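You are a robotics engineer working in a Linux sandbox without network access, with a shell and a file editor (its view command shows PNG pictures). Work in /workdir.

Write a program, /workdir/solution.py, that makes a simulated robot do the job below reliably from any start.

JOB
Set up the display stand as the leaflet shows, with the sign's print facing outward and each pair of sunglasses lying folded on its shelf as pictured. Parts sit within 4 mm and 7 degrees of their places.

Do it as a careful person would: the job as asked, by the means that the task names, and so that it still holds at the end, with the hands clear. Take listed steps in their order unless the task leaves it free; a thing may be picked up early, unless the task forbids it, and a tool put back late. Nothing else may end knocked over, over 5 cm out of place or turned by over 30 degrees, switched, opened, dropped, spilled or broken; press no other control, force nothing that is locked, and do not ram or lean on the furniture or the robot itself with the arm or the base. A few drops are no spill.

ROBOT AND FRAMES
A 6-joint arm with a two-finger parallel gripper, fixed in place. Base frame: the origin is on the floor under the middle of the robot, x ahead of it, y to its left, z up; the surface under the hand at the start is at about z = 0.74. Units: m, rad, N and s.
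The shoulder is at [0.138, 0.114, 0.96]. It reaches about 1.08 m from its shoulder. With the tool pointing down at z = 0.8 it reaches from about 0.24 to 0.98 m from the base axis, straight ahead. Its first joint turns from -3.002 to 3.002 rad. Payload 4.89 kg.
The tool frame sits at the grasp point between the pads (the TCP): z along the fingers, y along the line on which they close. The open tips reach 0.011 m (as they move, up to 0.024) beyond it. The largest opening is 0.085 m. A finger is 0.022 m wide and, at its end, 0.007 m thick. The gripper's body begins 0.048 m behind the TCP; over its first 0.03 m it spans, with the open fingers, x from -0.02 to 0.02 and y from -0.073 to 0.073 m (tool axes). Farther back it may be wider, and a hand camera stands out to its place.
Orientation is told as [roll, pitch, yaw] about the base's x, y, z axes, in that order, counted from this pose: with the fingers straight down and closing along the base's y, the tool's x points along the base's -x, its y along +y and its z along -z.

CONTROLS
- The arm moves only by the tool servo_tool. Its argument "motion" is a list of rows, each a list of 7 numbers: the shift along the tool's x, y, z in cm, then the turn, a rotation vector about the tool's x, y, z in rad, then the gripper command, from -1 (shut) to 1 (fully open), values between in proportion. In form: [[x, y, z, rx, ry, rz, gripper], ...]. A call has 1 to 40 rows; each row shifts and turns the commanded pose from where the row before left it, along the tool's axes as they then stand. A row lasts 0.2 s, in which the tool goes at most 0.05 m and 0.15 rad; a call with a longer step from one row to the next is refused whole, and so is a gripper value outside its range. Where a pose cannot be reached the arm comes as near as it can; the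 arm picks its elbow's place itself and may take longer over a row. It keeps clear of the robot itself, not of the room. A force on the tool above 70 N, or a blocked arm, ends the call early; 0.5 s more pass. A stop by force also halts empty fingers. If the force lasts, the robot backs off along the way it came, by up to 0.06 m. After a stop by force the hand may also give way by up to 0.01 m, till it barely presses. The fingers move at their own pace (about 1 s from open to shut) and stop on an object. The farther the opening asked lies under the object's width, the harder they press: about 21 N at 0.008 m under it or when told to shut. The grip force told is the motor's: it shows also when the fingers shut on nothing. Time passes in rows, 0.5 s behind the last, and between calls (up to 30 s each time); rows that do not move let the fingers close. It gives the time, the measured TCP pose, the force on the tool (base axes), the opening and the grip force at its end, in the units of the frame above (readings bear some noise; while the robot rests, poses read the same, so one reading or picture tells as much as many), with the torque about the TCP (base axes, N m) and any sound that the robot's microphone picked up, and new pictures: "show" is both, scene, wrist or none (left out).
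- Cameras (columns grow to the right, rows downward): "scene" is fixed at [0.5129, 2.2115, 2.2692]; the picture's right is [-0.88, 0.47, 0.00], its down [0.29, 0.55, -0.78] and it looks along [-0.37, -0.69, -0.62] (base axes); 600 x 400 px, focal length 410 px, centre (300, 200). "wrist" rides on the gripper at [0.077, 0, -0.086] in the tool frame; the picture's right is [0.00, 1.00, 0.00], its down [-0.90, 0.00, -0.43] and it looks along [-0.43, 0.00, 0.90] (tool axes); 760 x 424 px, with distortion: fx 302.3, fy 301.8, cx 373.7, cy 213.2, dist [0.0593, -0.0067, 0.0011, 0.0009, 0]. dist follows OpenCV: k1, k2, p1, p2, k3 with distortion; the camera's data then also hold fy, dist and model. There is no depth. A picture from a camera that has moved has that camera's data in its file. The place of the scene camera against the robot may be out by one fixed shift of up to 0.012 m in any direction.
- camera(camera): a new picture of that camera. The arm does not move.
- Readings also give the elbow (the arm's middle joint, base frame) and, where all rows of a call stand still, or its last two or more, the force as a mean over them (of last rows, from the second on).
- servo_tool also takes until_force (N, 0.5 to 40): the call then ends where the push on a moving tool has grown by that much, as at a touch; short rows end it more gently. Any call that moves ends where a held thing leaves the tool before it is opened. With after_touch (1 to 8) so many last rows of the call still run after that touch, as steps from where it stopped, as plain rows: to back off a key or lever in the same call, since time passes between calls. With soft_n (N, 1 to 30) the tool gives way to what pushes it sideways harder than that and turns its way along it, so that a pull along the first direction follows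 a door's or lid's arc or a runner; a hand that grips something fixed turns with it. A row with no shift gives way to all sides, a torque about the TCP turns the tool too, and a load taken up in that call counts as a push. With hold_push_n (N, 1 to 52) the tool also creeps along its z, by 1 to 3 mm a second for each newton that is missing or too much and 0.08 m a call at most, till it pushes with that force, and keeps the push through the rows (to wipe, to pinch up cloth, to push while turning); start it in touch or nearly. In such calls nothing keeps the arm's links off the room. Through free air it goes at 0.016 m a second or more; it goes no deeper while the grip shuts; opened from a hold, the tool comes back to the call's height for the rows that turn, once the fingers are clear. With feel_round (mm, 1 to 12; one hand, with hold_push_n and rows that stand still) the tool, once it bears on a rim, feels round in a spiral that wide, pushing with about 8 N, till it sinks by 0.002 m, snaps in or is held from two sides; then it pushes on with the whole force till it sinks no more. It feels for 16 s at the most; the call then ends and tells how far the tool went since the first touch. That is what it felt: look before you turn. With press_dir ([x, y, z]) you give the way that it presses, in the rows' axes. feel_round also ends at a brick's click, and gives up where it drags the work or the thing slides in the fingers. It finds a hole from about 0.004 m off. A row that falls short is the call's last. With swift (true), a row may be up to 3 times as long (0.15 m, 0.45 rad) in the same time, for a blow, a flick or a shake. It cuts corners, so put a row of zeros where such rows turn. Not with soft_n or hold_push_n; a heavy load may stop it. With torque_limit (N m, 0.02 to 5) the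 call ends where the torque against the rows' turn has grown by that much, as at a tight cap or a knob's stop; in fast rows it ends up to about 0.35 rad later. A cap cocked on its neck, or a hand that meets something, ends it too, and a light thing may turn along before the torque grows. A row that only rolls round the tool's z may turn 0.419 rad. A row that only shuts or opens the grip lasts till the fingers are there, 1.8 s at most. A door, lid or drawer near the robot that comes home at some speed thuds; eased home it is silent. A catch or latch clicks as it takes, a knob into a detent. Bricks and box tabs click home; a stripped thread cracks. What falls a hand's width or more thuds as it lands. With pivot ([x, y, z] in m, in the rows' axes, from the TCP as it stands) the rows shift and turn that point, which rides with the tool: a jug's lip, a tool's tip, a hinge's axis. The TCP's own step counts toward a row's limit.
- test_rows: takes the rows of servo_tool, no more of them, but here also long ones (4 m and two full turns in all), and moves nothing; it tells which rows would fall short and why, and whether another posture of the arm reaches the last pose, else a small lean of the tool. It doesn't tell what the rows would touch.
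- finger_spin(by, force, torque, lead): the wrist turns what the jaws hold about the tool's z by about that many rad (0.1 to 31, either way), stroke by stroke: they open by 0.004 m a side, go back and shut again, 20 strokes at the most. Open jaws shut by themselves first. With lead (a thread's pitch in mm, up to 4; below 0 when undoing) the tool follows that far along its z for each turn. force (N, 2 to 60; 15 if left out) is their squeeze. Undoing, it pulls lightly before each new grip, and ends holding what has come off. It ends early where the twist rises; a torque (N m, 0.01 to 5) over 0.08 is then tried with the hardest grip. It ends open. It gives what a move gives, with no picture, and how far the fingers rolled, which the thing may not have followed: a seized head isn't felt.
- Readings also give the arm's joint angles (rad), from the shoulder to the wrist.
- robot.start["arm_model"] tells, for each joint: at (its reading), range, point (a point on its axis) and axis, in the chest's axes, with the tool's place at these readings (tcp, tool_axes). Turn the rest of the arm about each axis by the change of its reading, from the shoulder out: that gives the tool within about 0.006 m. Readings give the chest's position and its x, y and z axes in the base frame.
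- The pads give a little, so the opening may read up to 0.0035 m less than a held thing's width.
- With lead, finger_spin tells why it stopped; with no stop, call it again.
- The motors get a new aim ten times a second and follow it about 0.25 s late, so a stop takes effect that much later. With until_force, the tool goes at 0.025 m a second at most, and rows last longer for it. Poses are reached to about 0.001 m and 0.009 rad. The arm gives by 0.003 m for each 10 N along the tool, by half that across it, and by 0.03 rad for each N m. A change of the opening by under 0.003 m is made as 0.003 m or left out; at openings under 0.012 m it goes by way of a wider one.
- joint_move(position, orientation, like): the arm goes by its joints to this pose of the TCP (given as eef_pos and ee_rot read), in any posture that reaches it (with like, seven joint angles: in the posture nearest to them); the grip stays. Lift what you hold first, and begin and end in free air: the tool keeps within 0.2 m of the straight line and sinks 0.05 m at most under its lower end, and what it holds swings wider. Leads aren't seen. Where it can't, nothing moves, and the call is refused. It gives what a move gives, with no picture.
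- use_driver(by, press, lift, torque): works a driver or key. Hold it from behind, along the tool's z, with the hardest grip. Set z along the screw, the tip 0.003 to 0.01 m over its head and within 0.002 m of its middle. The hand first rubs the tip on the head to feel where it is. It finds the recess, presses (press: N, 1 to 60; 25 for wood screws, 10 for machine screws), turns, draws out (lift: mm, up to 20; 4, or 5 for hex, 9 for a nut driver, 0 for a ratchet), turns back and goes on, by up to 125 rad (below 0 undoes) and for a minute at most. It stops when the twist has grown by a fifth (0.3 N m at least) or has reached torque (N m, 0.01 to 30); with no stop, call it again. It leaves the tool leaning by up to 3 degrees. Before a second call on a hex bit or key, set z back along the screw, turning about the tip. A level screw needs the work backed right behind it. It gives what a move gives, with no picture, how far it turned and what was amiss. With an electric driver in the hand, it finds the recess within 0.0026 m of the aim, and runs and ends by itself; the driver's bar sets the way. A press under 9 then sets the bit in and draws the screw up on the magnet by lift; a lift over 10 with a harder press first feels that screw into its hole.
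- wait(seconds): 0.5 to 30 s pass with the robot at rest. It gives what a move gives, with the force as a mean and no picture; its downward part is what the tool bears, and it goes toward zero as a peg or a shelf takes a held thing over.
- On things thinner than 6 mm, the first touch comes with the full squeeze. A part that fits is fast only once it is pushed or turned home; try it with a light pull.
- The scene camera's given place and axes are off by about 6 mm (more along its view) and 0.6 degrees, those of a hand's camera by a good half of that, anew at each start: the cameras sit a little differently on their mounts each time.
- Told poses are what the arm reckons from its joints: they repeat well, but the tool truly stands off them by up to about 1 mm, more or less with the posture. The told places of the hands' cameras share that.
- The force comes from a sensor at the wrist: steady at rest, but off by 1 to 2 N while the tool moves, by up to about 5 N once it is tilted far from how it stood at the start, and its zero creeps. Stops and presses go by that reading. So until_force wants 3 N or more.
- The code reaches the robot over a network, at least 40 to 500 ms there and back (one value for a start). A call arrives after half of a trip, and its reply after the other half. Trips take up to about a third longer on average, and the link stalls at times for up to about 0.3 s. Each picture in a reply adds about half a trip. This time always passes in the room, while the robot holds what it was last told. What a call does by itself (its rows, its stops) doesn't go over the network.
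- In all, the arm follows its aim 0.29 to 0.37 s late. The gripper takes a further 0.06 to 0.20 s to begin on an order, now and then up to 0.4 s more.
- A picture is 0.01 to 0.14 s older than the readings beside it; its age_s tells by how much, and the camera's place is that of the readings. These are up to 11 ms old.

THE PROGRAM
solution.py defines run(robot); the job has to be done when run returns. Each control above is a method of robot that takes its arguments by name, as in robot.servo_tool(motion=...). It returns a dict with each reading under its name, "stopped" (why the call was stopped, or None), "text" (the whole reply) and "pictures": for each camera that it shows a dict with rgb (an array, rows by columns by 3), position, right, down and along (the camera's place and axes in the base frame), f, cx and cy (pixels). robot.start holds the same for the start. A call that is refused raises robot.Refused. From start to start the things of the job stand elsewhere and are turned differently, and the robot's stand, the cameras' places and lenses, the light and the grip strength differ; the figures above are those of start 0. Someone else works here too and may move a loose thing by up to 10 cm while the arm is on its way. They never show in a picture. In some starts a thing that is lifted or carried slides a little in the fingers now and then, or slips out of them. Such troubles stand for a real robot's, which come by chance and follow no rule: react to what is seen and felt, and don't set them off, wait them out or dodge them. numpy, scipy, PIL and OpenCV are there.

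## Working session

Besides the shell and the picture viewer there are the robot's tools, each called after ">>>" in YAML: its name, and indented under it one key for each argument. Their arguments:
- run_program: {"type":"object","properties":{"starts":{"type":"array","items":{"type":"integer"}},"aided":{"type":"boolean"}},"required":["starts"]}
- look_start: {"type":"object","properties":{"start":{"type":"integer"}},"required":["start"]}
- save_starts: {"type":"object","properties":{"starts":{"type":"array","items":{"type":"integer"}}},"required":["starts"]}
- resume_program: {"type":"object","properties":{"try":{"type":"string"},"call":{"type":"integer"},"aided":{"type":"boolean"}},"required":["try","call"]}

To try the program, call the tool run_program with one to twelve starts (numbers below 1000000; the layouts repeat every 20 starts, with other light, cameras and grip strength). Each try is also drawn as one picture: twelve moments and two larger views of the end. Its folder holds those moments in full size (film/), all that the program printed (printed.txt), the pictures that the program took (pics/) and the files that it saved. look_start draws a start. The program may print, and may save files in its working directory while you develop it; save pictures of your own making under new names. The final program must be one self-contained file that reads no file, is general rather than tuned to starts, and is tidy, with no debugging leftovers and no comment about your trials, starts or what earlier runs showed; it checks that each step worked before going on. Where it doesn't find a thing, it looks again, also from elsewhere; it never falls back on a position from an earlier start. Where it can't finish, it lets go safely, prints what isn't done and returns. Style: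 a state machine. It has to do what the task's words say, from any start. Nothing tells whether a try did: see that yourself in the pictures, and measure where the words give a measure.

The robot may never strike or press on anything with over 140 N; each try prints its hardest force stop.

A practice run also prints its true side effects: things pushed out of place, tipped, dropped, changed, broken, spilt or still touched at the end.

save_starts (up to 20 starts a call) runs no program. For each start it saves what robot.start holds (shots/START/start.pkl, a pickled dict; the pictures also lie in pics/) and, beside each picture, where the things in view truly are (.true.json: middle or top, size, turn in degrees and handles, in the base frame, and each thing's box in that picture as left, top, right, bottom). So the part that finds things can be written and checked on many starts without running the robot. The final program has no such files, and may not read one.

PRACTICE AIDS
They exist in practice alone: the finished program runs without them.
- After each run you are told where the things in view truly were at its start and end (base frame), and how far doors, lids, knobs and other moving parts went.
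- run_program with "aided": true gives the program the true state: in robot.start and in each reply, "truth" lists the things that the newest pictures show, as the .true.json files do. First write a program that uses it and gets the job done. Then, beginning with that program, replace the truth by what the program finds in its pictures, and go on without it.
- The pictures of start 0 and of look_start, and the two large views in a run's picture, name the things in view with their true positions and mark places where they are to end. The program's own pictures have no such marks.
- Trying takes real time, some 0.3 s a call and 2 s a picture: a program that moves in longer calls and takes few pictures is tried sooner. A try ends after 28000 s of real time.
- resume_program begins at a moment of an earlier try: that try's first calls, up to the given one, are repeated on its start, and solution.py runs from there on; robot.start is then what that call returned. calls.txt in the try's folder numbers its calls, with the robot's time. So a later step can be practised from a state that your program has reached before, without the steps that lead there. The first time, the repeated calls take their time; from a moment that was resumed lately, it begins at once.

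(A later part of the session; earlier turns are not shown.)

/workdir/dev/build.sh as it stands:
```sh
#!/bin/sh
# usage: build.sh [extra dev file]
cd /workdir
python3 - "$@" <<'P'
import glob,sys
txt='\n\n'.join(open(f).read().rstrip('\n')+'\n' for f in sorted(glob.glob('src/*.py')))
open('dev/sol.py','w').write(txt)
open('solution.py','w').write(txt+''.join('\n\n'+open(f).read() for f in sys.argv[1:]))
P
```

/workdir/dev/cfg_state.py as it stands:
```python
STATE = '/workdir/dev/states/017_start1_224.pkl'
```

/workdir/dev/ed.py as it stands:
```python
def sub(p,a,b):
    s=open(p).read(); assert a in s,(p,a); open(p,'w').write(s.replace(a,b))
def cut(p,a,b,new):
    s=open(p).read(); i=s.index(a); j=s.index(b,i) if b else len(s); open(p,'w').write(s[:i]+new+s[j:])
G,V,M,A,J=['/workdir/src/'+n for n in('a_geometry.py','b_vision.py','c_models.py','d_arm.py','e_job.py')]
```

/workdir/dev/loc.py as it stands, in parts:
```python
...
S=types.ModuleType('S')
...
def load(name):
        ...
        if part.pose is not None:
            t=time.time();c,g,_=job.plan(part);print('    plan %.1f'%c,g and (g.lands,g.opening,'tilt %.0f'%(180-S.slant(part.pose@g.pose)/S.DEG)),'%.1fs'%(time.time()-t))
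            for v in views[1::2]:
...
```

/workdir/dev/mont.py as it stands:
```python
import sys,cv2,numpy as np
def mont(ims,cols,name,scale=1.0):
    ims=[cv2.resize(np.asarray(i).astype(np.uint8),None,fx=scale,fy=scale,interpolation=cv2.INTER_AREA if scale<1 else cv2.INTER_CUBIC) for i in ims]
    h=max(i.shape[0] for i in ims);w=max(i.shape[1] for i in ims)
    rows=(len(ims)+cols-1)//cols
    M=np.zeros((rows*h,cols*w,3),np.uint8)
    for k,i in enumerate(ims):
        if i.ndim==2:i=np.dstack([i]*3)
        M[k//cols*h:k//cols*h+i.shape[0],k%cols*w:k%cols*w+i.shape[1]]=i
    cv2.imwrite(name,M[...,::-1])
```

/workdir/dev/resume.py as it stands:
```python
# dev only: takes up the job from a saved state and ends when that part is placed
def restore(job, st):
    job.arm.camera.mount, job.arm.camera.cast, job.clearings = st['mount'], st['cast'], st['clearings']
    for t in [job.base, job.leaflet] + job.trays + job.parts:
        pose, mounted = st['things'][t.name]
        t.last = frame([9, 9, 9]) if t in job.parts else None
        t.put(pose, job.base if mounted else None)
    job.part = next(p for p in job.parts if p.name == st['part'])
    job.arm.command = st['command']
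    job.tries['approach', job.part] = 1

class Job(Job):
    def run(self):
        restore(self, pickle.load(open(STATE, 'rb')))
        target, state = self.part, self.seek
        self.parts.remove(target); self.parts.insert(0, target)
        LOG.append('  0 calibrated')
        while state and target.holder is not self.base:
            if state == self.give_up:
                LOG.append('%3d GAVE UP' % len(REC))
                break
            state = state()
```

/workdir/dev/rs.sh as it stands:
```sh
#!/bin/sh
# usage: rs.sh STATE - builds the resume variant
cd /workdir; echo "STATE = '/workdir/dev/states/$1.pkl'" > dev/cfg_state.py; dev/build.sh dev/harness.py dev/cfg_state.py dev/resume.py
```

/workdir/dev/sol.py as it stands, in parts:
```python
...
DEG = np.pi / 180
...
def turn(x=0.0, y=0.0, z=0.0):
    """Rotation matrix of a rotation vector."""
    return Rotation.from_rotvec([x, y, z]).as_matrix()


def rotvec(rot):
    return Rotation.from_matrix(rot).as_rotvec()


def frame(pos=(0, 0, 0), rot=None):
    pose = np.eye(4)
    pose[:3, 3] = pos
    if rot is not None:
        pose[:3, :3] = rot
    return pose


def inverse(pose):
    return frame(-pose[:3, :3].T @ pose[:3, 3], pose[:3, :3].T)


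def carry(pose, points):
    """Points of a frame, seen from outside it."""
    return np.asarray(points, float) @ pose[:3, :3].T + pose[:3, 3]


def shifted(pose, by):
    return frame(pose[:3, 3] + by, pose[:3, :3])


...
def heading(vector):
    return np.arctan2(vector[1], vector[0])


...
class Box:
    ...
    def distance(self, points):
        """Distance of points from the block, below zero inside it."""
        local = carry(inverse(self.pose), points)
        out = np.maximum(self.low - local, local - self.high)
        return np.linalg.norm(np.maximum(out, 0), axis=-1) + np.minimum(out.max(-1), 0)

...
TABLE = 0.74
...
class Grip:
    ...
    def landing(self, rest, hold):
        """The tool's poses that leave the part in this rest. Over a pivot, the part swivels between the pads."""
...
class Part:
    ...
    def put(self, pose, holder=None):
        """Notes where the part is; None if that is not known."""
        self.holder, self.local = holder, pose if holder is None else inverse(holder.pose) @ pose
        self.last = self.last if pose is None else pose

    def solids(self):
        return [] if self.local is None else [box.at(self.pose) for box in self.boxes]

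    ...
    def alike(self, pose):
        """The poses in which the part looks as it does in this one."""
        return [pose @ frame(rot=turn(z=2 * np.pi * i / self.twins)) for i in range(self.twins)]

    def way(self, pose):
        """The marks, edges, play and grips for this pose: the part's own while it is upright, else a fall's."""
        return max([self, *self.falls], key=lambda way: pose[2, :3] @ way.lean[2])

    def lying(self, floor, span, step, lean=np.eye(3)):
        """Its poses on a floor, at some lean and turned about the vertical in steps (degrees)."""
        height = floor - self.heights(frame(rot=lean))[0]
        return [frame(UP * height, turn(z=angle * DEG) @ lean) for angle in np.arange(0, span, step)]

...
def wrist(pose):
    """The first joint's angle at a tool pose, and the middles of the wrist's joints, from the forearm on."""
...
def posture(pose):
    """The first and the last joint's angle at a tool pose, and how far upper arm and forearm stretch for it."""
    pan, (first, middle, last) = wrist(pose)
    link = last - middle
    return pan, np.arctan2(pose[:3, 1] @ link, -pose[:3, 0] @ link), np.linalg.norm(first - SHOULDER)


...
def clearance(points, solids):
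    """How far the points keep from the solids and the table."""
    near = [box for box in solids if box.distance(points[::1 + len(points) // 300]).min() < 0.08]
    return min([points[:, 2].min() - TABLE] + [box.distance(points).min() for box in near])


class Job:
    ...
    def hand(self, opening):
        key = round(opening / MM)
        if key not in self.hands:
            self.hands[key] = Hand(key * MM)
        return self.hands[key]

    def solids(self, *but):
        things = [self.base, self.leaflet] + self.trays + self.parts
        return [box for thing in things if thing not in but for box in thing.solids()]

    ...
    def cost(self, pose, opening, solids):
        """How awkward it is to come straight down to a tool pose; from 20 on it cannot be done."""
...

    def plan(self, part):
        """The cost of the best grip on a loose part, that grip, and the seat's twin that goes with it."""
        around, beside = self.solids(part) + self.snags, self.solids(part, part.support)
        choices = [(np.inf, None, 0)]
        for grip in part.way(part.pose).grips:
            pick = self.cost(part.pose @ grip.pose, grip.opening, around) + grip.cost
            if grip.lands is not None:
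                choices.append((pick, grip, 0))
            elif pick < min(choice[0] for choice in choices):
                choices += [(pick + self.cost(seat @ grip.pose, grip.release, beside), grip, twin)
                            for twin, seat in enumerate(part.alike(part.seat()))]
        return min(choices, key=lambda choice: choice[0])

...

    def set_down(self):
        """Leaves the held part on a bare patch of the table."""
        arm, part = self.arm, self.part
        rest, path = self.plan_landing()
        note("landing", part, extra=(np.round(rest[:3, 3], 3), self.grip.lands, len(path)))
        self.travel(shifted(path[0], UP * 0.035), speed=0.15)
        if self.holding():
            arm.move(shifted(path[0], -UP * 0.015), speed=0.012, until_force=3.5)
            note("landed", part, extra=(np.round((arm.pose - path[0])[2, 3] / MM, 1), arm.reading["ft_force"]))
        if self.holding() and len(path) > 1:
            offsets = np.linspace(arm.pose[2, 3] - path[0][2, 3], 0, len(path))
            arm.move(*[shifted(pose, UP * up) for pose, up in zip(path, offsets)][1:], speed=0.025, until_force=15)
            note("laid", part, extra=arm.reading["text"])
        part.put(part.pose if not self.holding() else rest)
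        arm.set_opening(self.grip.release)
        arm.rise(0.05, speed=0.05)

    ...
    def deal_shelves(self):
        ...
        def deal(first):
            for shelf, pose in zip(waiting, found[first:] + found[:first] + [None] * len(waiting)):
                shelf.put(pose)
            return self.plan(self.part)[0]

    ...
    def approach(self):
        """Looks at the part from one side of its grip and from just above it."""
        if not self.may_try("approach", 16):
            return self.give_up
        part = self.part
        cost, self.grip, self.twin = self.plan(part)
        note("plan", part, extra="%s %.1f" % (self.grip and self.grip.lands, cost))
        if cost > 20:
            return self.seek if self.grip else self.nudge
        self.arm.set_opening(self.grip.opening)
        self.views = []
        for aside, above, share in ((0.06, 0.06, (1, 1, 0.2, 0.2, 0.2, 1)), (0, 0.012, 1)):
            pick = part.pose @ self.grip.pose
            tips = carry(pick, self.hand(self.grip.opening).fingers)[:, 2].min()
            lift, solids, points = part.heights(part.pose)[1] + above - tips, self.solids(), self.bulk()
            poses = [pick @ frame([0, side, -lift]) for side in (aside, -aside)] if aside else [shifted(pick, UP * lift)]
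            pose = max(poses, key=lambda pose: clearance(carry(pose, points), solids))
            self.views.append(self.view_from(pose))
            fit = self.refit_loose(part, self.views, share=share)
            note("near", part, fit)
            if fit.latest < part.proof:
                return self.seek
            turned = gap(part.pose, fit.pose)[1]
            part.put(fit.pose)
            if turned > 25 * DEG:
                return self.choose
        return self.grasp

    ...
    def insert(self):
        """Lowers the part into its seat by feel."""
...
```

>>> resume_program:
  try: "017_start1"
  call: 224
  aided: true

```text
start 1: the program ran to its end; ended at 1192 s after 279 calls; force stops 0; side effects: none; picture: runs/021_start1/film.png
truly, at the start (base frame, m): walnut display base middle [0.521, -0.223, 0.754], turned 126.0 degrees; short brass post middle [0.734, 0.069, 0.77], turned -134.0 degrees; white display shelf middle [0.647, -0.02, 0.756], turned -134.0 degrees; yellow sunglasses middle [0.363, -0.536, 0.763], turned -145.0 degrees; medium brass post middle [0.794, 0.011, 0.787], turned -134.0 degrees; white display shelf middle [0.707, -0.078, 0.756], turned -134.0 degrees; teal sunglasses middle [0.317, -0.469, 0.765], turned -145.0 degrees; tall brass post middle [0.853, -0.046, 0.805], turned -134.0 degrees; white display shelf middle [0.766, -0.136, 0.756], turned -134.0 degrees; pink sunglasses middle [0.268, -0.4, 0.763], turned -145.0 degrees; black name sign middle [0.216, -0.538, 0.776], turned 125.0 degrees; post tray middle [0.727, -0.057, 0.751], turned -134.0 degrees; display leaflet middle [0.693, -0.513, 0.873], turned -137.0 degrees
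truly, at the end (base frame, m): walnut display base middle [0.52, -0.223, 0.754], turned 126.0 degrees; white display shelf middle [0.647, -0.02, 0.756], turned -134.0 degrees; yellow sunglasses middle [0.363, -0.536, 0.763], turned -145.0 degrees; white display shelf middle [0.706, -0.078, 0.756], turned -134.0 degrees; teal sunglasses middle [0.329, -0.475, 0.765], turned -130.0 degrees; tall brass post middle [0.507, -0.302, 0.808], turned -144.0 degrees; white display shelf middle [0.766, -0.136, 0.756], turned -134.0 degrees; pink sunglasses middle [0.267, -0.396, 0.763], turned -149.0 degrees; black name sign middle [0.396, -0.731, 0.742], turned 20.0 degrees; sample tray middle [0.292, -0.486, 0.749], turned -145.0 degrees; goods tray middle [0.399, -0.562, 0.535], turned -135.0 degrees; display leaflet middle [0.693, -0.513, 0.873], turned -137.0 degrees
truly, parts that move: pink sunglasses inner arm turns from 0 (shut) to 86 (open) degrees: -0 at the start, -0 to -0 on the way, -0 at the end; pink sunglasses outer arm turns from 0 (shut) to 86 (open) degrees: 0.7 at the start, 0.7 to 0.7 on the way, 0.7 at the end; teal sunglasses outer arm turns from 0 (shut) to 86 (open) degrees: -0 at the start, -0 to -0 on the way, -0 at the end; yellow sunglasses inner arm turns from 0 (shut) to 86 (open) degrees: -0 at the start, -0 to -0 on the way, -0 at the end; yellow sunglasses outer arm turns from 0 (shut) to 86 (open) degrees: 0.7 at the start, 0.7 to 0.7 on the way, 0.7 at the end; teal sunglasses inner arm turns from 0 (shut) to 86 (open) degrees: -0 at the start, -0 to -0 on the way, -0 at the end
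```

```bash
cd /workdir && cut -c1-200 runs/021_start1/log.txt; cat runs/021_start1/printed.txt
```

```text
  0 calibrated
 10 found      sign     q0.96 s0.84 at [ 0.2463 -0.4853  0.7492] yaw 87.3 E[0.7 0.2 0.3] 0 t87 merit 0.66 slant 86
 10 plan       sign     90 7.0
 13 near       sign     q0.68 s0.83 d[-1.2 -1.5  2.3] r[-0.1  4.3  2. ] E[-0.8  2.5 -0.9] 2 t87 
 15 near       sign     q0.64 s0.87 d[-0.1 -0.1  0.6] r[-0.   0.   0.1] E[-1.   3.  -1.1] 2 t87 
 25 found      sign     q0.92 s0.84 at [ 0.2465 -0.4855  0.7493] yaw 87.3 E[0.6 0.3 0.5] 0 t87 merit 0.58 slant 87
 25 plan       sign     90 7.1
 28 near       sign     q0.71 s0.85 d[-2.4 -0.4  0.5] r[-0.4 -1.7 -1.4] E[-0.   1.  -1.8] -1 t87 
 30 near       sign     q0.73 s0.83 d[ 0.5  0.4 -1. ] r[0.6 0.  0.9] E[ 0.4 -0.  -1.4] -0 t87 
 32 between    sign     q0.75 s0.83 d[ 0.2  0.1 -0. ] r[-0.   0.7  0.4] E[ 0.5 -0.1 -1.2] 0 t87 
 33 gripped    sign     (0.0701, 32.0, [-0.1, -0.8, 0.5])
 35 landing    sign     (array([ 0.397, -0.73 ,  0.742]), 90, 1)
 37 landed     sign     (np.float64(1.7), [-0.5, -0.7, 0.9])
 49 found      sign     q1.00 s1.00 at [ 0.3978 -0.7314  0.7425] yaw -160.1 E[-1.   0.5  0.3] 180 t90 merit 0.82 slant 90
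 49 plan       sign     90 6.1
 52 near       sign     q1.00 s1.00 d[ 0.2  0.1 -0.6] r[ 0.  -0.  -0.2] E[-1.2 -0.1  0.4] 180 t90 
 54 near       sign     q0.95 s1.00 d[-0.  -0.2  0.3] r[-0.   0.   0.1] E[-1.1  0.2  0.2] 180 t90 
 56 between    sign     q0.88 s1.00 d[ 0.1 -0.1  0. ] r[-0.  0.  0.] E[-1.1  0.2  0.1] 180 t90 
 57 gripped    sign     (0.0701, 32.1, [-0.9, -0.8, 0.5])
 59 landing    sign     (array([ 0.397, -0.73 ,  0.742]), 90, 1)
 61 landed     sign     (np.float64(-0.4), [-0.6, -1.1, 0.8])
 73 found      sign     q1.00 s1.00 at [ 0.3968 -0.7301  0.7433] yaw -159.9 E[-0.1  1.3  0.9] -180 t90 merit 0.82 slant 90
 73 plan       sign     90 5.6
 76 near       sign     q1.00 s1.00 d[ 0.2 -0.  -1. ] r[-0.  0.  0.] E[-0.3  0.3  0.9] -180 t90 
 78 near       sign     q0.95 s1.00 d[ 0.1 -0.2 -0. ] r[-0.  0.  0.] E[-0.3  0.3  0.7] -180 t90 
 80 between    sign     q0.92 s1.00 d[ 0.  -0.  -0.1] r[ 0.  0. -0.] E[-0.4  0.1  0.6] -180 t90 
 81 gripped    sign     (0.0701, 32.4, [-1.2, -1.6, 3.4])
 83 landing    sign     (array([ 0.397, -0.73 ,  0.742]), 90, 1)
 85 landed     sign     (np.float64(-0.6), [-0.1, -0.9, 1.0])
 97 found      sign     q1.00 s1.00 at [ 0.3965 -0.7302  0.7433] yaw -159.7 E[-0.7  1.3  0.6] -180 t90 merit 0.81 slant 90
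 97 plan       sign     90 5.7
100 near       sign     q1.00 s1.00 d[ 0.2 -0.2 -1.2] r[ 0. -0. -0.] E[-0.9  0.1  0.4] -180 t90 
102 near       sign     q0.95 s1.00 d[-0.  -0.1  0. ] r[0. 0. 0.] E[-0.8  0.1  0.3] -180 t90 
104 between    sign     q0.92 s1.00 d[ 0.1 -0.1  0. ] r[-0. -0. -0.] E[-0.8  0.1  0.2] -180 t90 
105 gripped    sign     (0.0701, 32.2, [-1.0, 0.1, 4.1])
107 landing    sign     (array([ 0.397, -0.73 ,  0.742]), 90, 1)
109 landed     sign     (np.float64(-0.2), [-0.7, -1.4, 1.2])
121 found      sign     q1.00 s1.00 at [ 0.3963 -0.7299  0.7433] yaw -159.8 E[-0.6  1.3  0.9] -180 t90 merit 0.81 slant 90
121 plan       sign     90 5.7
124 near       sign     q1.00 s1.00 d[ 0.7  0.1 -1.1] r[ 0. -0. -0.] E[-1.3  0.1  0.7] -180 t90 
126 near       sign     q0.97 s1.00 d[-0.1 -0.1  0.1] r[-0.  0.  0.] E[-1.2  0.2  0.6] -180 t90 
128 between    sign     q0.91 s1.00 d[ 0.  -0.1 -0.1] r[-0.  0.  0.] E[-1.2  0.1  0.5] -180 t90 
129 gripped    sign     (0.0701, 32.0, [-0.8, -0.8, 0.7])
131 landing    sign     (array([ 0.397, -0.73 ,  0.742]), 90, 1)
133 landed     sign     (np.float64(-0.1), [-0.2, -1.4, 1.5])
145 found      sign     q1.00 s1.00 at [ 0.3963 -0.7303  0.7435] yaw -159.6 E[-0.5  1.5  0.5] -180 t90 merit 0.81 slant 90
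145 plan       sign     90 5.5
148 near       sign     q1.00 s1.00 d[ 0.2 -0.2 -1.3] r[ 0.  -0.  -0.1] E[-0.7  0.2  0.3] -180 t90 
150 near       sign     q0.98 s1.00 d[ 0.2 -0.  -0.2] r[-0. -0.  0.] E[-0.9 -0.   0.2] -180 t90 
152 between    sign     q0.94 s1.00 d[-0. -0.  0.] r[-0.  0.  0.] E[-0.9  0.   0.2] -180 t90 
153 gripped    sign     (0.0701, 32.5, [-1.0, -0.8, 0.4])
155 landing    sign     (array([ 0.397, -0.73 ,  0.742]), 90, 1)
157 landed     sign     (np.float64(-0.6), [-1.0, -1.0, 0.7])
169 found      sign     q1.00 s1.00 at [ 0.3967 -0.73    0.7433] yaw -159.4 E[-1.   1.3  0.7] -179 t90 merit 0.81 slant 90
169 plan       sign     90 5.6
172 near       sign     q1.00 s1.00 d[ 0.3 -0.3 -1. ] r[ 0.  -0.  -0.1] E[-1.2  0.3  0.4] -180 t90 
174 near       sign     q0.96 s1.00 d[-0.  -0.1 -0. ] r[0. 0. 0.] E[-1.1  0.3  0.3] -180 t90 
176 between    sign     q0.92 s1.00 d[ 0.1 -0.  -0.1] r[-0.  0. -0.] E[-1.2  0.2  0.3] -180 t90 
177 gripped    sign     (0.0701, 32.3, [-0.6, -0.7, 0.5])
179 landing    sign     (array([ 0.397, -0.73 ,  0.742]), 90, 1)
181 landed     sign     (np.float64(-0.4), [-0.8, -0.6, 1.6])
193 found      sign     q0.98 s1.00 at [ 0.3963 -0.7303  0.7438] yaw -159.3 E[-0.6  1.8  0.5] 180 t90 merit 0.80 slant 90
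193 plan       sign     90 5.3
196 near       sign     q1.00 s1.00 d[ 0.3 -0.4 -1.6] r[ 0. -0. -0.] E[-0.7  0.2  0. ] 180 t90 
198 near       sign     q1.00 s1.00 d[-0.   0.  -0.1] r[-0.   0.   0.1] E[-0.6  0.1  0.1] 180 t90 
200 between    sign     q0.95 s1.00 d[ 0. -0. -0.] r[-0.  0. -0.] E[-0.6  0.1  0. ] 180 t90 
201 gripped    sign     (0.0701, 32.2, [-0.9, -1.1, 0.9])
203 landing    sign     (array([ 0.397, -0.73 ,  0.742]), 90, 1)
205 landed     sign     (np.float64(-0.3), [-0.6, -1.1, 1.4])
217 found      sign     q1.00 s1.00 at [ 0.3965 -0.7304  0.7426] yaw -159.6 E[-0.7  0.6  0.4] -180 t90 merit 0.81 slant 90
217 plan       sign     90 6.1
220 near       sign     q1.00 s1.00 d[ 0.2 -0.  -0.6] r[ 0.  -0.  -0.2] E[-0.9 -0.   0.3] -180 t90 
222 near       sign     q0.97 s1.00 d[ 0.  -0.1  0.1] r[0. 0. 0.] E[-0.9  0.1  0.2] -180 t90 
224 between    sign     q0.93 s1.00 d[-0.  -0.  -0.1] r[0. 0. 0.] E[-0.9  0.   0.2] -180 t90 
225 gripped    sign     (0.0701, 32.4, [-0.8, -0.7, 1.0])
227 landing    sign     (array([ 0.397, -0.73 ,  0.742]), 90, 1)
229 landed     sign     (np.float64(-0.3), [-0.9, -0.7, 1.0])
241 found      sign     q1.00 s1.00 at [ 0.3963 -0.7304  0.7435] yaw -159.9 E[-0.5  1.5  0.5] -180 t90 merit 0.81 slant 90
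241 plan       sign     90 5.5
244 near       sign     q1.00 s1.00 d[ 0.5 -0.1 -1.3] r[ 0.  -0.  -0.1] E[-0.9  0.2  0.3] -180 t90 
246 near       sign     q0.98 s1.00 d[-0.1 -0.   0. ] r[0. 0. 0.] E[-0.8  0.3  0.3] -180 t90 
248 between    sign     q0.92 s1.00 d[-0.  -0.1  0. ] r[-0.   0.   0.1] E[-0.8  0.3  0.2] -180 t90 
249 gripped    sign     (0.0701, 32.4, [-0.8, -0.4, 0.4])
251 landing    sign     (array([ 0.397, -0.73 ,  0.742]), 90, 1)
253 landed     sign     (np.float64(-0.4), [-0.6, -1.0, 0.8])
265 found      sign     q0.99 s1.00 at [ 0.3968 -0.7305  0.7431] yaw -159.7 E[-1.   1.1  0.2] -180 t90 merit 0.80 slant 90
265 plan       sign     90 5.8
268 near       sign     q1.00 s1.00 d[ 0.  -0.2 -1.1] r[ 0. -0.  0.] E[-0.9  0.   0. ] -180 t90 
270 near       sign     q0.95 s1.00 d[ 0.2 -0.1 -0.2] r[-0.  0.  0.] E[-1.1 -0.2 -0.1] -180 t90 
272 between    sign     q0.92 s1.00 d[0. 0. 0.] r[-0.  0. -0.] E[-1.1 -0.1 -0.1] -180 t90 
273 gripped    sign     (0.0701, 32.6, [-1.1, -0.6, 0.1])
275 landing    sign     (array([ 0.397, -0.73 ,  0.742]), 90, 1)
277 landed     sign     (np.float64(-0.7), [-1.1, -0.9, 0.6])
279 GAVE UP
```

View /workdir/runs/021_start1/film.png

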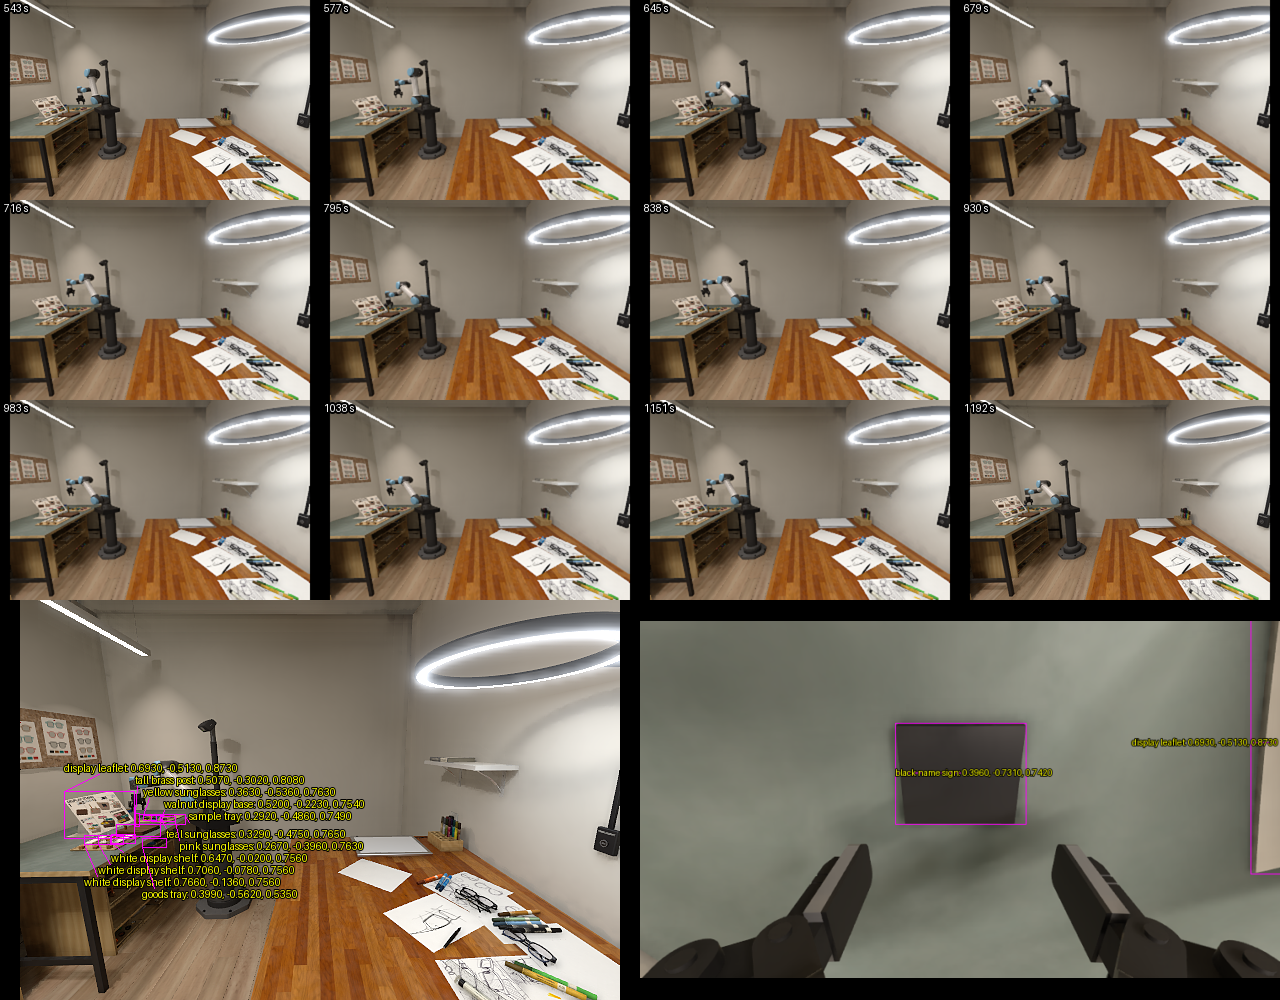

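```bash
cd /workdir && cat > dev/t_plan.py <<'E'
from loc import *
job,views,st=load('017_start1_224');part=job.part
pose=S.frame([0.3978,-0.7314,0.7425],S.turn(z=-160*S.DEG)@S.turn(x=-90*S.DEG))
for lean in (90,-90):
  pose=S.frame([0.3978,-0.7314,0.7425],S.turn(z=-160*S.DEG)@S.turn(x=lean*S.DEG))
  part.put(pose);sol=job.solids(part)
  for g in part.way(pose).grips[:5]:
    p=pose@g.pose;h=job.hand(g.opening)
    print(lean,g.lands,g.cost,'%.1f'%job.cost(p,g.opening,sol),np.round(S.posture(p),2),'fing %.1f body %.1f wrist %.1f'%tuple(1000*S.clearance(x,sol) for x in(S.carry(p,h.fingers),S.carry(p,h.body),S.wrist(p)[1])), p[:3,2].round(2))
E
python3 dev/t_plan.py
```

```text
90 0 0.0 52.3 [-1.33  3.07  0.55] fing 2.2 body 32.0 wrist 60.9 [ 0.26 -0.72 -0.64]
90 0 1.0 52.3 [-1.33  3.07  0.54] fing 2.2 body 26.0 wrist 62.7 [ 0.26 -0.72 -0.64]
90 180 0.0 51.7 [-1.29 -0.04  0.92] fing 2.2 body 35.0 wrist 175.0 [-0.26  0.72 -0.64]
90 180 1.0 51.7 [-1.29 -0.04  0.94] fing 2.2 body 35.0 wrist 175.0 [-0.26  0.72 -0.64]
90 90 5 51.7 [-1.3   3.06  0.72] fing 3.2 body 64.9 wrist 258.9 [-0.  0. -1.]
-90 0 0.0 51.7 [-1.29 -0.04  0.92] fing 2.2 body 35.0 wrist 175.0 [-0.26  0.72 -0.64]
-90 0 1.0 51.7 [-1.29 -0.04  0.94] fing 2.2 body 35.0 wrist 175.0 [-0.26  0.72 -0.64]
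-90 180 3.0 52.3 [-1.33  3.07  0.55] fing 2.2 body 32.0 wrist 60.9 [ 0.26 -0.72 -0.64]
-90 180 4.0 52.3 [-1.33  3.07  0.54] fing 2.2 body 26.0 wrist 62.7 [ 0.26 -0.72 -0.64]
-90 -90 5 1.1 [-1.31 -0.09  0.67] fing 3.2 body 62.1 wrist 258.9 [ 0. -0. -1.]
```

```bash
cd /workdir && python3 - <<'E'
import sys; sys.path.insert(0,'dev')
from ed import *
cut(J,'    def plan(self, part):','    def set_down(self):','''    def plan(self, part, pose):
        """The cost of the best grip on a part in this pose, that grip, and the seat's twin that goes with it."""
        around, beside = self.solids(part) + self.snags, self.solids(part, part.support)
        choices = [(np.inf, None, 0)]
        for grip in part.way(pose).grips:
            if grip.cost < min(choice[0] for choice in choices):
                pick = self.cost(pose @ grip.pose, grip.opening, around) + grip.cost
                choices += [(pick, grip, 0)] if grip.lands is not None else [
                    (pick + self.cost(seat @ grip.pose, grip.release, beside), grip, twin)
                    for twin, seat in enumerate(part.alike(part.seat()))]
        return min(choices, key=lambda choice: choice[0])

    def plan_landing(self):
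        """A rest for the held part on a bare patch of the table, where it is easy to leave and to take again."""
        part, grip, solids = self.part, self.grip, self.solids(self.part)
        places, room = self.clearings
        room = np.min([room] + [box.distance(places) for box in solids], 0)
        far = np.maximum(np.abs(np.linalg.norm(places[:, :2], axis=1) - 0.6) - 0.14, 0)
        far += 0.6 * np.maximum(np.abs(heading(places.T)) - 65 * DEG, 0)
        flaws = 100 * (0.12 - np.minimum(room, 0.12)) + 50 * far + 3 * np.linalg.norm(places - part.pose[:3, 3], axis=1)
        best, choice = np.inf, None
        for _ in range(4):
            place, flaw = places[flaws.argmin()], flaws.min()
            flaws[np.linalg.norm(places - place, axis=1) < 0.08] += 100
            for rest in part.lying(TABLE, 360, 20, turn(x=(grip.lands or 0) * DEG)):
                rest = shifted(rest, place * [1, 1, 0])
                cost = flaw + max(self.cost(pose, grip.release, solids) for pose in grip.landing(rest, part.local)[::4])
                if cost < best:
                    best, choice = min((best, choice), (cost + self.plan(part, rest)[0], rest), key=lambda c: c[0])
        return choice

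''')
sub(J,'''        rest, path = self.plan_landing()
''','''        rest = self.plan_landing()
        path = self.grip.landing(rest, part.local)
''')
sub(J,"return self.plan(self.part)[0]","return self.plan(self.part, self.part.pose)[0]")
sub(J,"cost, self.grip, self.twin = self.plan(part)","cost, self.grip, self.twin = self.plan(part, part.pose)")
sub('dev/loc.py',"job.plan(part)","job.plan(part,part.pose)")
E
cat > dev/t_plan.py <<'E'
from loc import *
for name in sys.argv[1:]:
  job,views,st=load(name)
  for part in (job.posts[0],job.posts[2],job.sign,job.shelves[0],job.glasses[0],job.glasses[1]):
    job.part=part; old=part.holder,part.local
    if part.support is not job.base and part.support.pose is None: continue
    for way in part.falls:
      for g in {g.lands:g for g in way.grips[::-1]}.values():
        job.grip=g;part.holder=job.arm;part.local=S.inverse(g.pose);t=time.time()
        rest=job.plan_landing();dt=time.time()-t
        land=max(job.cost(p,g.release,job.solids(part)) for p in g.landing(rest,part.local))
        c,g2,_=job.plan(part,rest)
        print(part.name,'from %.0f'%(S.rotvec(way.lean)[0]/S.DEG),'to',g.lands,rest[:2,3].round(2),'land %.1f next %.1f'%(land,c),g2.lands,'%.1fs'%dt)
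    part.holder,part.local=old
E
dev/build.sh; python3 dev/t_plan.py 017_start1_373
```

```text
short post from 90 to 90 [ 0.51 -0.46] land 1.4 next 1.2 180 4.0s
short post from 90 to 180 [ 0.4  -0.73] land 0.0 next 0.0 180 3.4s
short post from 90 to 0 [ 0.4  -0.73] land 0.0 next 9.3 None 3.0s
tall post from 90 to 90 [ 0.51 -0.46] land 1.4 next 1.2 180 3.9s
tall post from 90 to 180 [ 0.51 -0.46] land 0.1 next 0.1 180 3.0s
tall post from 90 to 0 [ 0.51 -0.46] land 0.1 next 8.7 None 2.8s
sign from 180 to -90 [ 0.4  -0.73] land 7.4 next 4.9 180 2.1s
sign from -90 to -90 [ 0.4  -0.73] land 0.5 next 1.9 0 3.3s
sign from -90 to 180 [ 0.51 -0.46] land 0.4 next 0.2 -90 0.5s
sign from -90 to 0 [ 0.4  -0.73] land 0.0 next 8.3 None 1.1s
sign from 90 to 90 [ 0.51 -0.46] land 0.4 next 2.0 180 2.6s
sign from 90 to 180 [ 0.51 -0.46] land 16.6 next 0.2 -90 0.7s
sign from 90 to 0 [ 0.4  -0.73] land 0.1 next 8.8 None 0.9s
shelf for the short post from 180 to 180 [ 0.4  -0.73] land 0.3 next 1.5 0 2.2s
shelf for the short post from 180 to 0 [ 0.51 -0.46] land 0.2 next 0.2 None 3.0s
yellow sunglasses from 161 to 161 [ 0.4  -0.73] land 0.7 next 1.5 0 1.7s
yellow sunglasses from 161 to 0 [ 0.4  -0.73] land 0.1 next 0.1 None 1.8s
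teal sunglasses from 161 to 161 [ 0.4  -0.73] land 0.7 next 1.5 0 1.6s
teal sunglasses from 161 to 0 [ 0.4  -0.73] land 0.1 next 1.1 None 2.1s
```

```bash
cd /workdir; dev/rs.sh 017_start1_224
```

```text
(no output)
```

>>> resume_program:
  try: "017_start1"
  call: 224
  aided: true

```text
start 1: the program ran to its end; ended at 1028 s after 195 calls; force stops 0; side effects: none; picture: runs/022_start1/film.png
truly, at the start (base frame, m): walnut display base middle [0.521, -0.223, 0.754], turned 126.0 degrees; short brass post middle [0.734, 0.069, 0.77], turned -134.0 degrees; white display shelf middle [0.647, -0.02, 0.756], turned -134.0 degrees; yellow sunglasses middle [0.363, -0.536, 0.763], turned -145.0 degrees; medium brass post middle [0.794, 0.011, 0.787], turned -134.0 degrees; white display shelf middle [0.707, -0.078, 0.756], turned -134.0 degrees; teal sunglasses middle [0.317, -0.469, 0.765], turned -145.0 degrees; tall brass post middle [0.853, -0.046, 0.805], turned -134.0 degrees; white display shelf middle [0.766, -0.136, 0.756], turned -134.0 degrees; pink sunglasses middle [0.268, -0.4, 0.763], turned -145.0 degrees; black name sign middle [0.216, -0.538, 0.776], turned 125.0 degrees; post tray middle [0.727, -0.057, 0.751], turned -134.0 degrees; display leaflet middle [0.693, -0.513, 0.873], turned -137.0 degrees
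truly, at the end (base frame, m): walnut display base middle [0.521, -0.223, 0.754], turned 126.0 degrees; short brass post middle [0.594, -0.238, 0.773], turned -144.0 degrees; white display shelf middle [0.647, -0.02, 0.756], turned -134.0 degrees; yellow sunglasses middle [0.363, -0.536, 0.763], turned -145.0 degrees; white display shelf middle [0.706, -0.078, 0.756], turned -134.0 degrees; teal sunglasses middle [0.329, -0.475, 0.765], turned -130.0 degrees; tall brass post middle [0.507, -0.302, 0.808], turned -144.0 degrees; white display shelf middle [0.766, -0.136, 0.756], turned -134.0 degrees; pink sunglasses middle [0.267, -0.395, 0.763], turned -149.0 degrees; black name sign middle [0.532, -0.132, 0.779], turned 126.0 degrees; post tray middle [0.728, -0.056, 0.751], turned -134.0 degrees; brown sample box right side middle [0.666, -0.133, 0.531], turned to 0.0 degrees (shut 90.0, open 0.0); brown sample box right lid wing middle [0.538, -0.275, 0.531], turned to 0.0 degrees (shut 90.0, open 0.0); brown sample box back wall middle [0.678, -0.282, 0.531], turned to -0.0 degrees (shut 90.0, open 0.0); display leaflet middle [0.693, -0.513, 0.873], turned -137.0 degrees; brown sample box middle [0.746, -0.214, 0.531], turned 135.0 degrees
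truly, parts that move: pink sunglasses inner arm turns from 0 (shut) to 86 (open) degrees: -0 at the start, -0 to -0 on the way, -0 at the end; pink sunglasses outer arm turns from 0 (shut) to 86 (open) degrees: 0.7 at the start, 0.7 to 0.7 on the way, 0.7 at the end; teal sunglasses outer arm turns from 0 (shut) to 86 (open) degrees: -0 at the start, -0 to -0 on the way, -0 at the end; yellow sunglasses inner arm turns from 0 (shut) to 86 (open) degrees: -0 at the start, -0 to -0 on the way, -0 at the end; yellow sunglasses outer arm turns from 0 (shut) to 86 (open) degrees: 0.7 at the start, 0.7 to 0.7 on the way, 0.7 at the end; teal sunglasses inner arm turns from 0 (shut) to 86 (open) degrees: -0 at the start, -0 to -0 on the way, -0 at the end; brown sample box right lid wing turns from 90 (shut) to 0 (open) degrees: 0 at the start, 0 to 0 on the way, 0 at the end; brown sample box right side turns from 90 (shut) to 0 (open) degrees: 0 at the start, 0 to 0 on the way, 0 at the end
```

```bash
cd /workdir && cut -c1-180 runs/022_start1/log.txt | tail -n +9; cat runs/022_start1/printed.txt
```

```text
 23 landed     sign     (np.float64(2.0), [-0.6, -0.4, 0.3])
 35 found      sign     q0.95 s1.00 at [ 0.3977 -0.7302  0.743 ] yaw 120.6 E[0.3 1.  1. ] -179 t90 merit 0.78 slant 90
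 35 plan       sign     180 1.6
 37 !! stopped in row 10: the arm was blocked (forearm on something outside); the commanded pose is now the measured one 
 38 near       sign     q0.50 s1.00 d[-3.9 -2.6 -0. ] r[-0.   0.   0.7] E[ 0.1  0.9 -3.7] -179 t90 
 41 !! None REACH
 43 !! None REACH
 45 !! None REACH
 62 stand      base     q0.96 s0.84 d[-0.  -0.   0.2] r[0. 0. 0.] E[ 0.3 -1.  -0.7] 0 t0 
 62 found      sign     q1.00 s1.00 at [ 0.3984 -0.7303  0.7431] yaw 120.5 merit 0.89 slant 90
 62 plan       sign     180 1.5
 64 !! stopped in row 33: the arm was blocked; the commanded pose is now the measured one 
 65 near       sign     q0.69 s1.00 d[-1.9 -0.6  0.9] r[-0.   0.   0.1] E[ 0.3  2.  -0.4] -179 t90 
 67 near       sign     q0.64 s1.00 d[-0.6  0.   2.8] r[-0.   0.  -0.1] E[ 0.7  4.8 -0.9] -179 t90 
 70 !! None REACH
 77 found      sign     q0.89 s1.00 at [ 0.398  -0.7302  0.7431] yaw 120.5 E[0.2 1.1 1.3] -180 t90 merit 0.71 slant 90
 77 plan       sign     180 1.5
 79 !! stopped in row 10: the arm was blocked (forearm on something outside); the commanded pose is now the measured one 
 80 near       sign     q0.38 s1.00 d[-3.5 -1.8  0.5] r[ 0.  -0.   3.9] E[ 0.6  1.6 -2.6] -176 t90 
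 83 !! None REACH
 85 !! None REACH
 87 !! None REACH
104 stand      base     q0.98 s0.84 d[0.1 0.1 0.4] r[0. 0. 0.] E[ 0.3 -1.1 -0.3] 0 t0 
104 found      sign     q1.00 s1.00 at [ 0.3987 -0.7313  0.7412] yaw 120.5 merit 0.88 slant 90
104 found      post tray q0.37 s0.76 at [0.7796 0.0007 0.7397] yaw 45.3 
104 plan       sign     180 2.6
106 !! stopped in row 33: the arm was blocked; the commanded pose is now the measured one 
107 near       sign     q0.52 s1.00 d[-4.9 -1.7 -0.1] r[-0.   0.   0.2] E[-0.1 -0.9 -3.8] -179 t90 
110 !! None REACH
112 !! None REACH
114 !! None REACH
117 found      post tray q0.18 s0.49 at [ 0.6234 -0.1141  0.7399] yaw -144.8 
131 stand      base     q0.95 s0.84 d[-0.2 -0.1  0.1] r[ 0.   0.  -0.1] E[ 0.4 -0.9 -0.2] 0 t0 
131 found      sign     q1.00 s1.00 at [ 0.3983 -0.7306  0.7424] yaw 120.5 merit 0.88 slant 90
131 found      post tray q0.38 s0.77 at [0.7794 0.0009 0.7398] yaw 45.5 
131 plan       sign     180 1.9
133 !! stopped in row 32: the arm was blocked; the commanded pose is now the measured one 
134 near       sign     q0.60 s1.00 d[-1.3 -0.3  0.4] r[ 0.  -0.   0.8] E[0.1 0.8 0.1] -179 t90 
136 near       sign     q0.67 s1.00 d[ 0.5 -0.1  0.5] r[-0.   0.  -0.8] E[-0.3  1.3  0.5] -179 t90 
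138 between    sign     q0.69 s1.00 d[ 0.   0.  -0.3] r[ 0.  0. -0.] E[-0.3  1.   0.5] -179 t90 
139 gripped    sign     (0.0701, 32.7, [1.8, -2.1, 2.5])
141 landing    sign     (array([ 0.333, -0.778,  0.771]), 180, 1)
143 landed     sign     (np.float64(0.2), [-3.3, 0.0, 0.4])
155 found      sign     q0.79 s0.57 at [ 0.3278 -0.781   0.7717] yaw -59.9 E[-0.9 -5.5 -0.5] 0 t0 merit 0.66 slant 12
155 found      post tray q0.00 s0.00 at [ 0.7994 -0.0586  0.74  ] yaw 0.0 
155 plan       sign     None 0.8
157 near       sign     q0.71 s0.52 d[-0.3  0.  -0. ] r[-0.1 -0.  -0.3] E[-1.  -5.7 -0.5] -0 t0 
159 near       sign     q0.68 s0.57 d[-0.1  0.1 -0.2] r[-0.1 -0.  -0.3] E[-1.1 -5.7 -0.7] -1 t0 
161 between    sign     q0.65 s0.57 d[ 0.   0.1 -0.3] r[0. 0. 0.] E[-1.2 -5.6 -1. ] -0 t0 
162 plan       sign     None 3.4
164 near       sign     q0.68 s0.52 d[-0.1  0.  -0. ] r[0.  0.  0.2] E[-1.2 -5.8 -0.8] -0 t0 
166 near       sign     q0.65 s0.57 d[0.  0.1 0. ] r[-0.  -0.  -0.2] E[-1.2 -5.7 -0.7] -1 t0 
175 found      sign     q0.85 s1.00 at [ 0.3329 -0.7779  0.7715] yaw -60.3 E[-1.   0.5  0.5] -0 t0 merit 0.69 slant 0
175 found      post tray q0.00 s0.00 at [ 0.7994 -0.0586  0.74  ] yaw 0.0 
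175 plan       sign     None 0.8
177 near       sign     q1.00 s0.50 d[-0.3 -0.  -0.6] r[0.  0.  0.3] E[-1.2  0.2 -0.1] 0 t0 
179 near       sign     q1.00 s0.53 d[ 0.3 -0.  -0.6] r[-0.  -0.  -0.3] E[-1.   0.5 -0.6] -0 t0 
181 between    sign     q0.91 s0.53 d[-0.1 -0.   0. ] r[0. 0. 0.] E[-1.   0.4 -0.6] -0 t0 
182 gripped    sign     (0.0701, 32.1, [-0.9, -1.0, 1.1])
185 held       sign     q0.92 s0.65 d[ 0.3  0.4 -0.8] r[-0.1 -1.1 -0.3] E[-0.8  1.2  0.3] -0 t0 
187 held       sign     q1.00 s0.65 d[ 0.4  0.4 -0.9] r[ 0.  -1.2 -0.3] E[ 0.4 -0.8 -0.2] 0 t1 
187 stand      base     q0.90 s0.46 d[ 0.   0.1 -0.1] r[0.  0.  0.2] E[ 0.4 -1.  -0.4] 0 t0 
189 touch      sign     q1.00 s0.65 d[-0.1 -0.   0.1] r[-0.   0.1 -0. ] E[0.6 0.  0.3] 0 t1 
189 stand      base     q0.84 s0.42 d[-0.  -0.1  0. ] r[ 0.   0.  -0.2] E[ 0.3 -0.9 -0.3] 0 t0 
192 down       sign     (np.float64(0.5), [-0.6, -1.0, 1.7], True)
195 stand      base     q0.95 s0.44 d[0.2 0.6 0.2] r[0. 0. 0.] E[ 1.3 -0.6 -0.1] 0 t0 
195 placed     sign     q0.75 s0.60 d[-0.2 -0.4  0.2] r[-0.2 -0.1 -1. ] E[ 0.3 -0.3  0.1] -1 t0 
```

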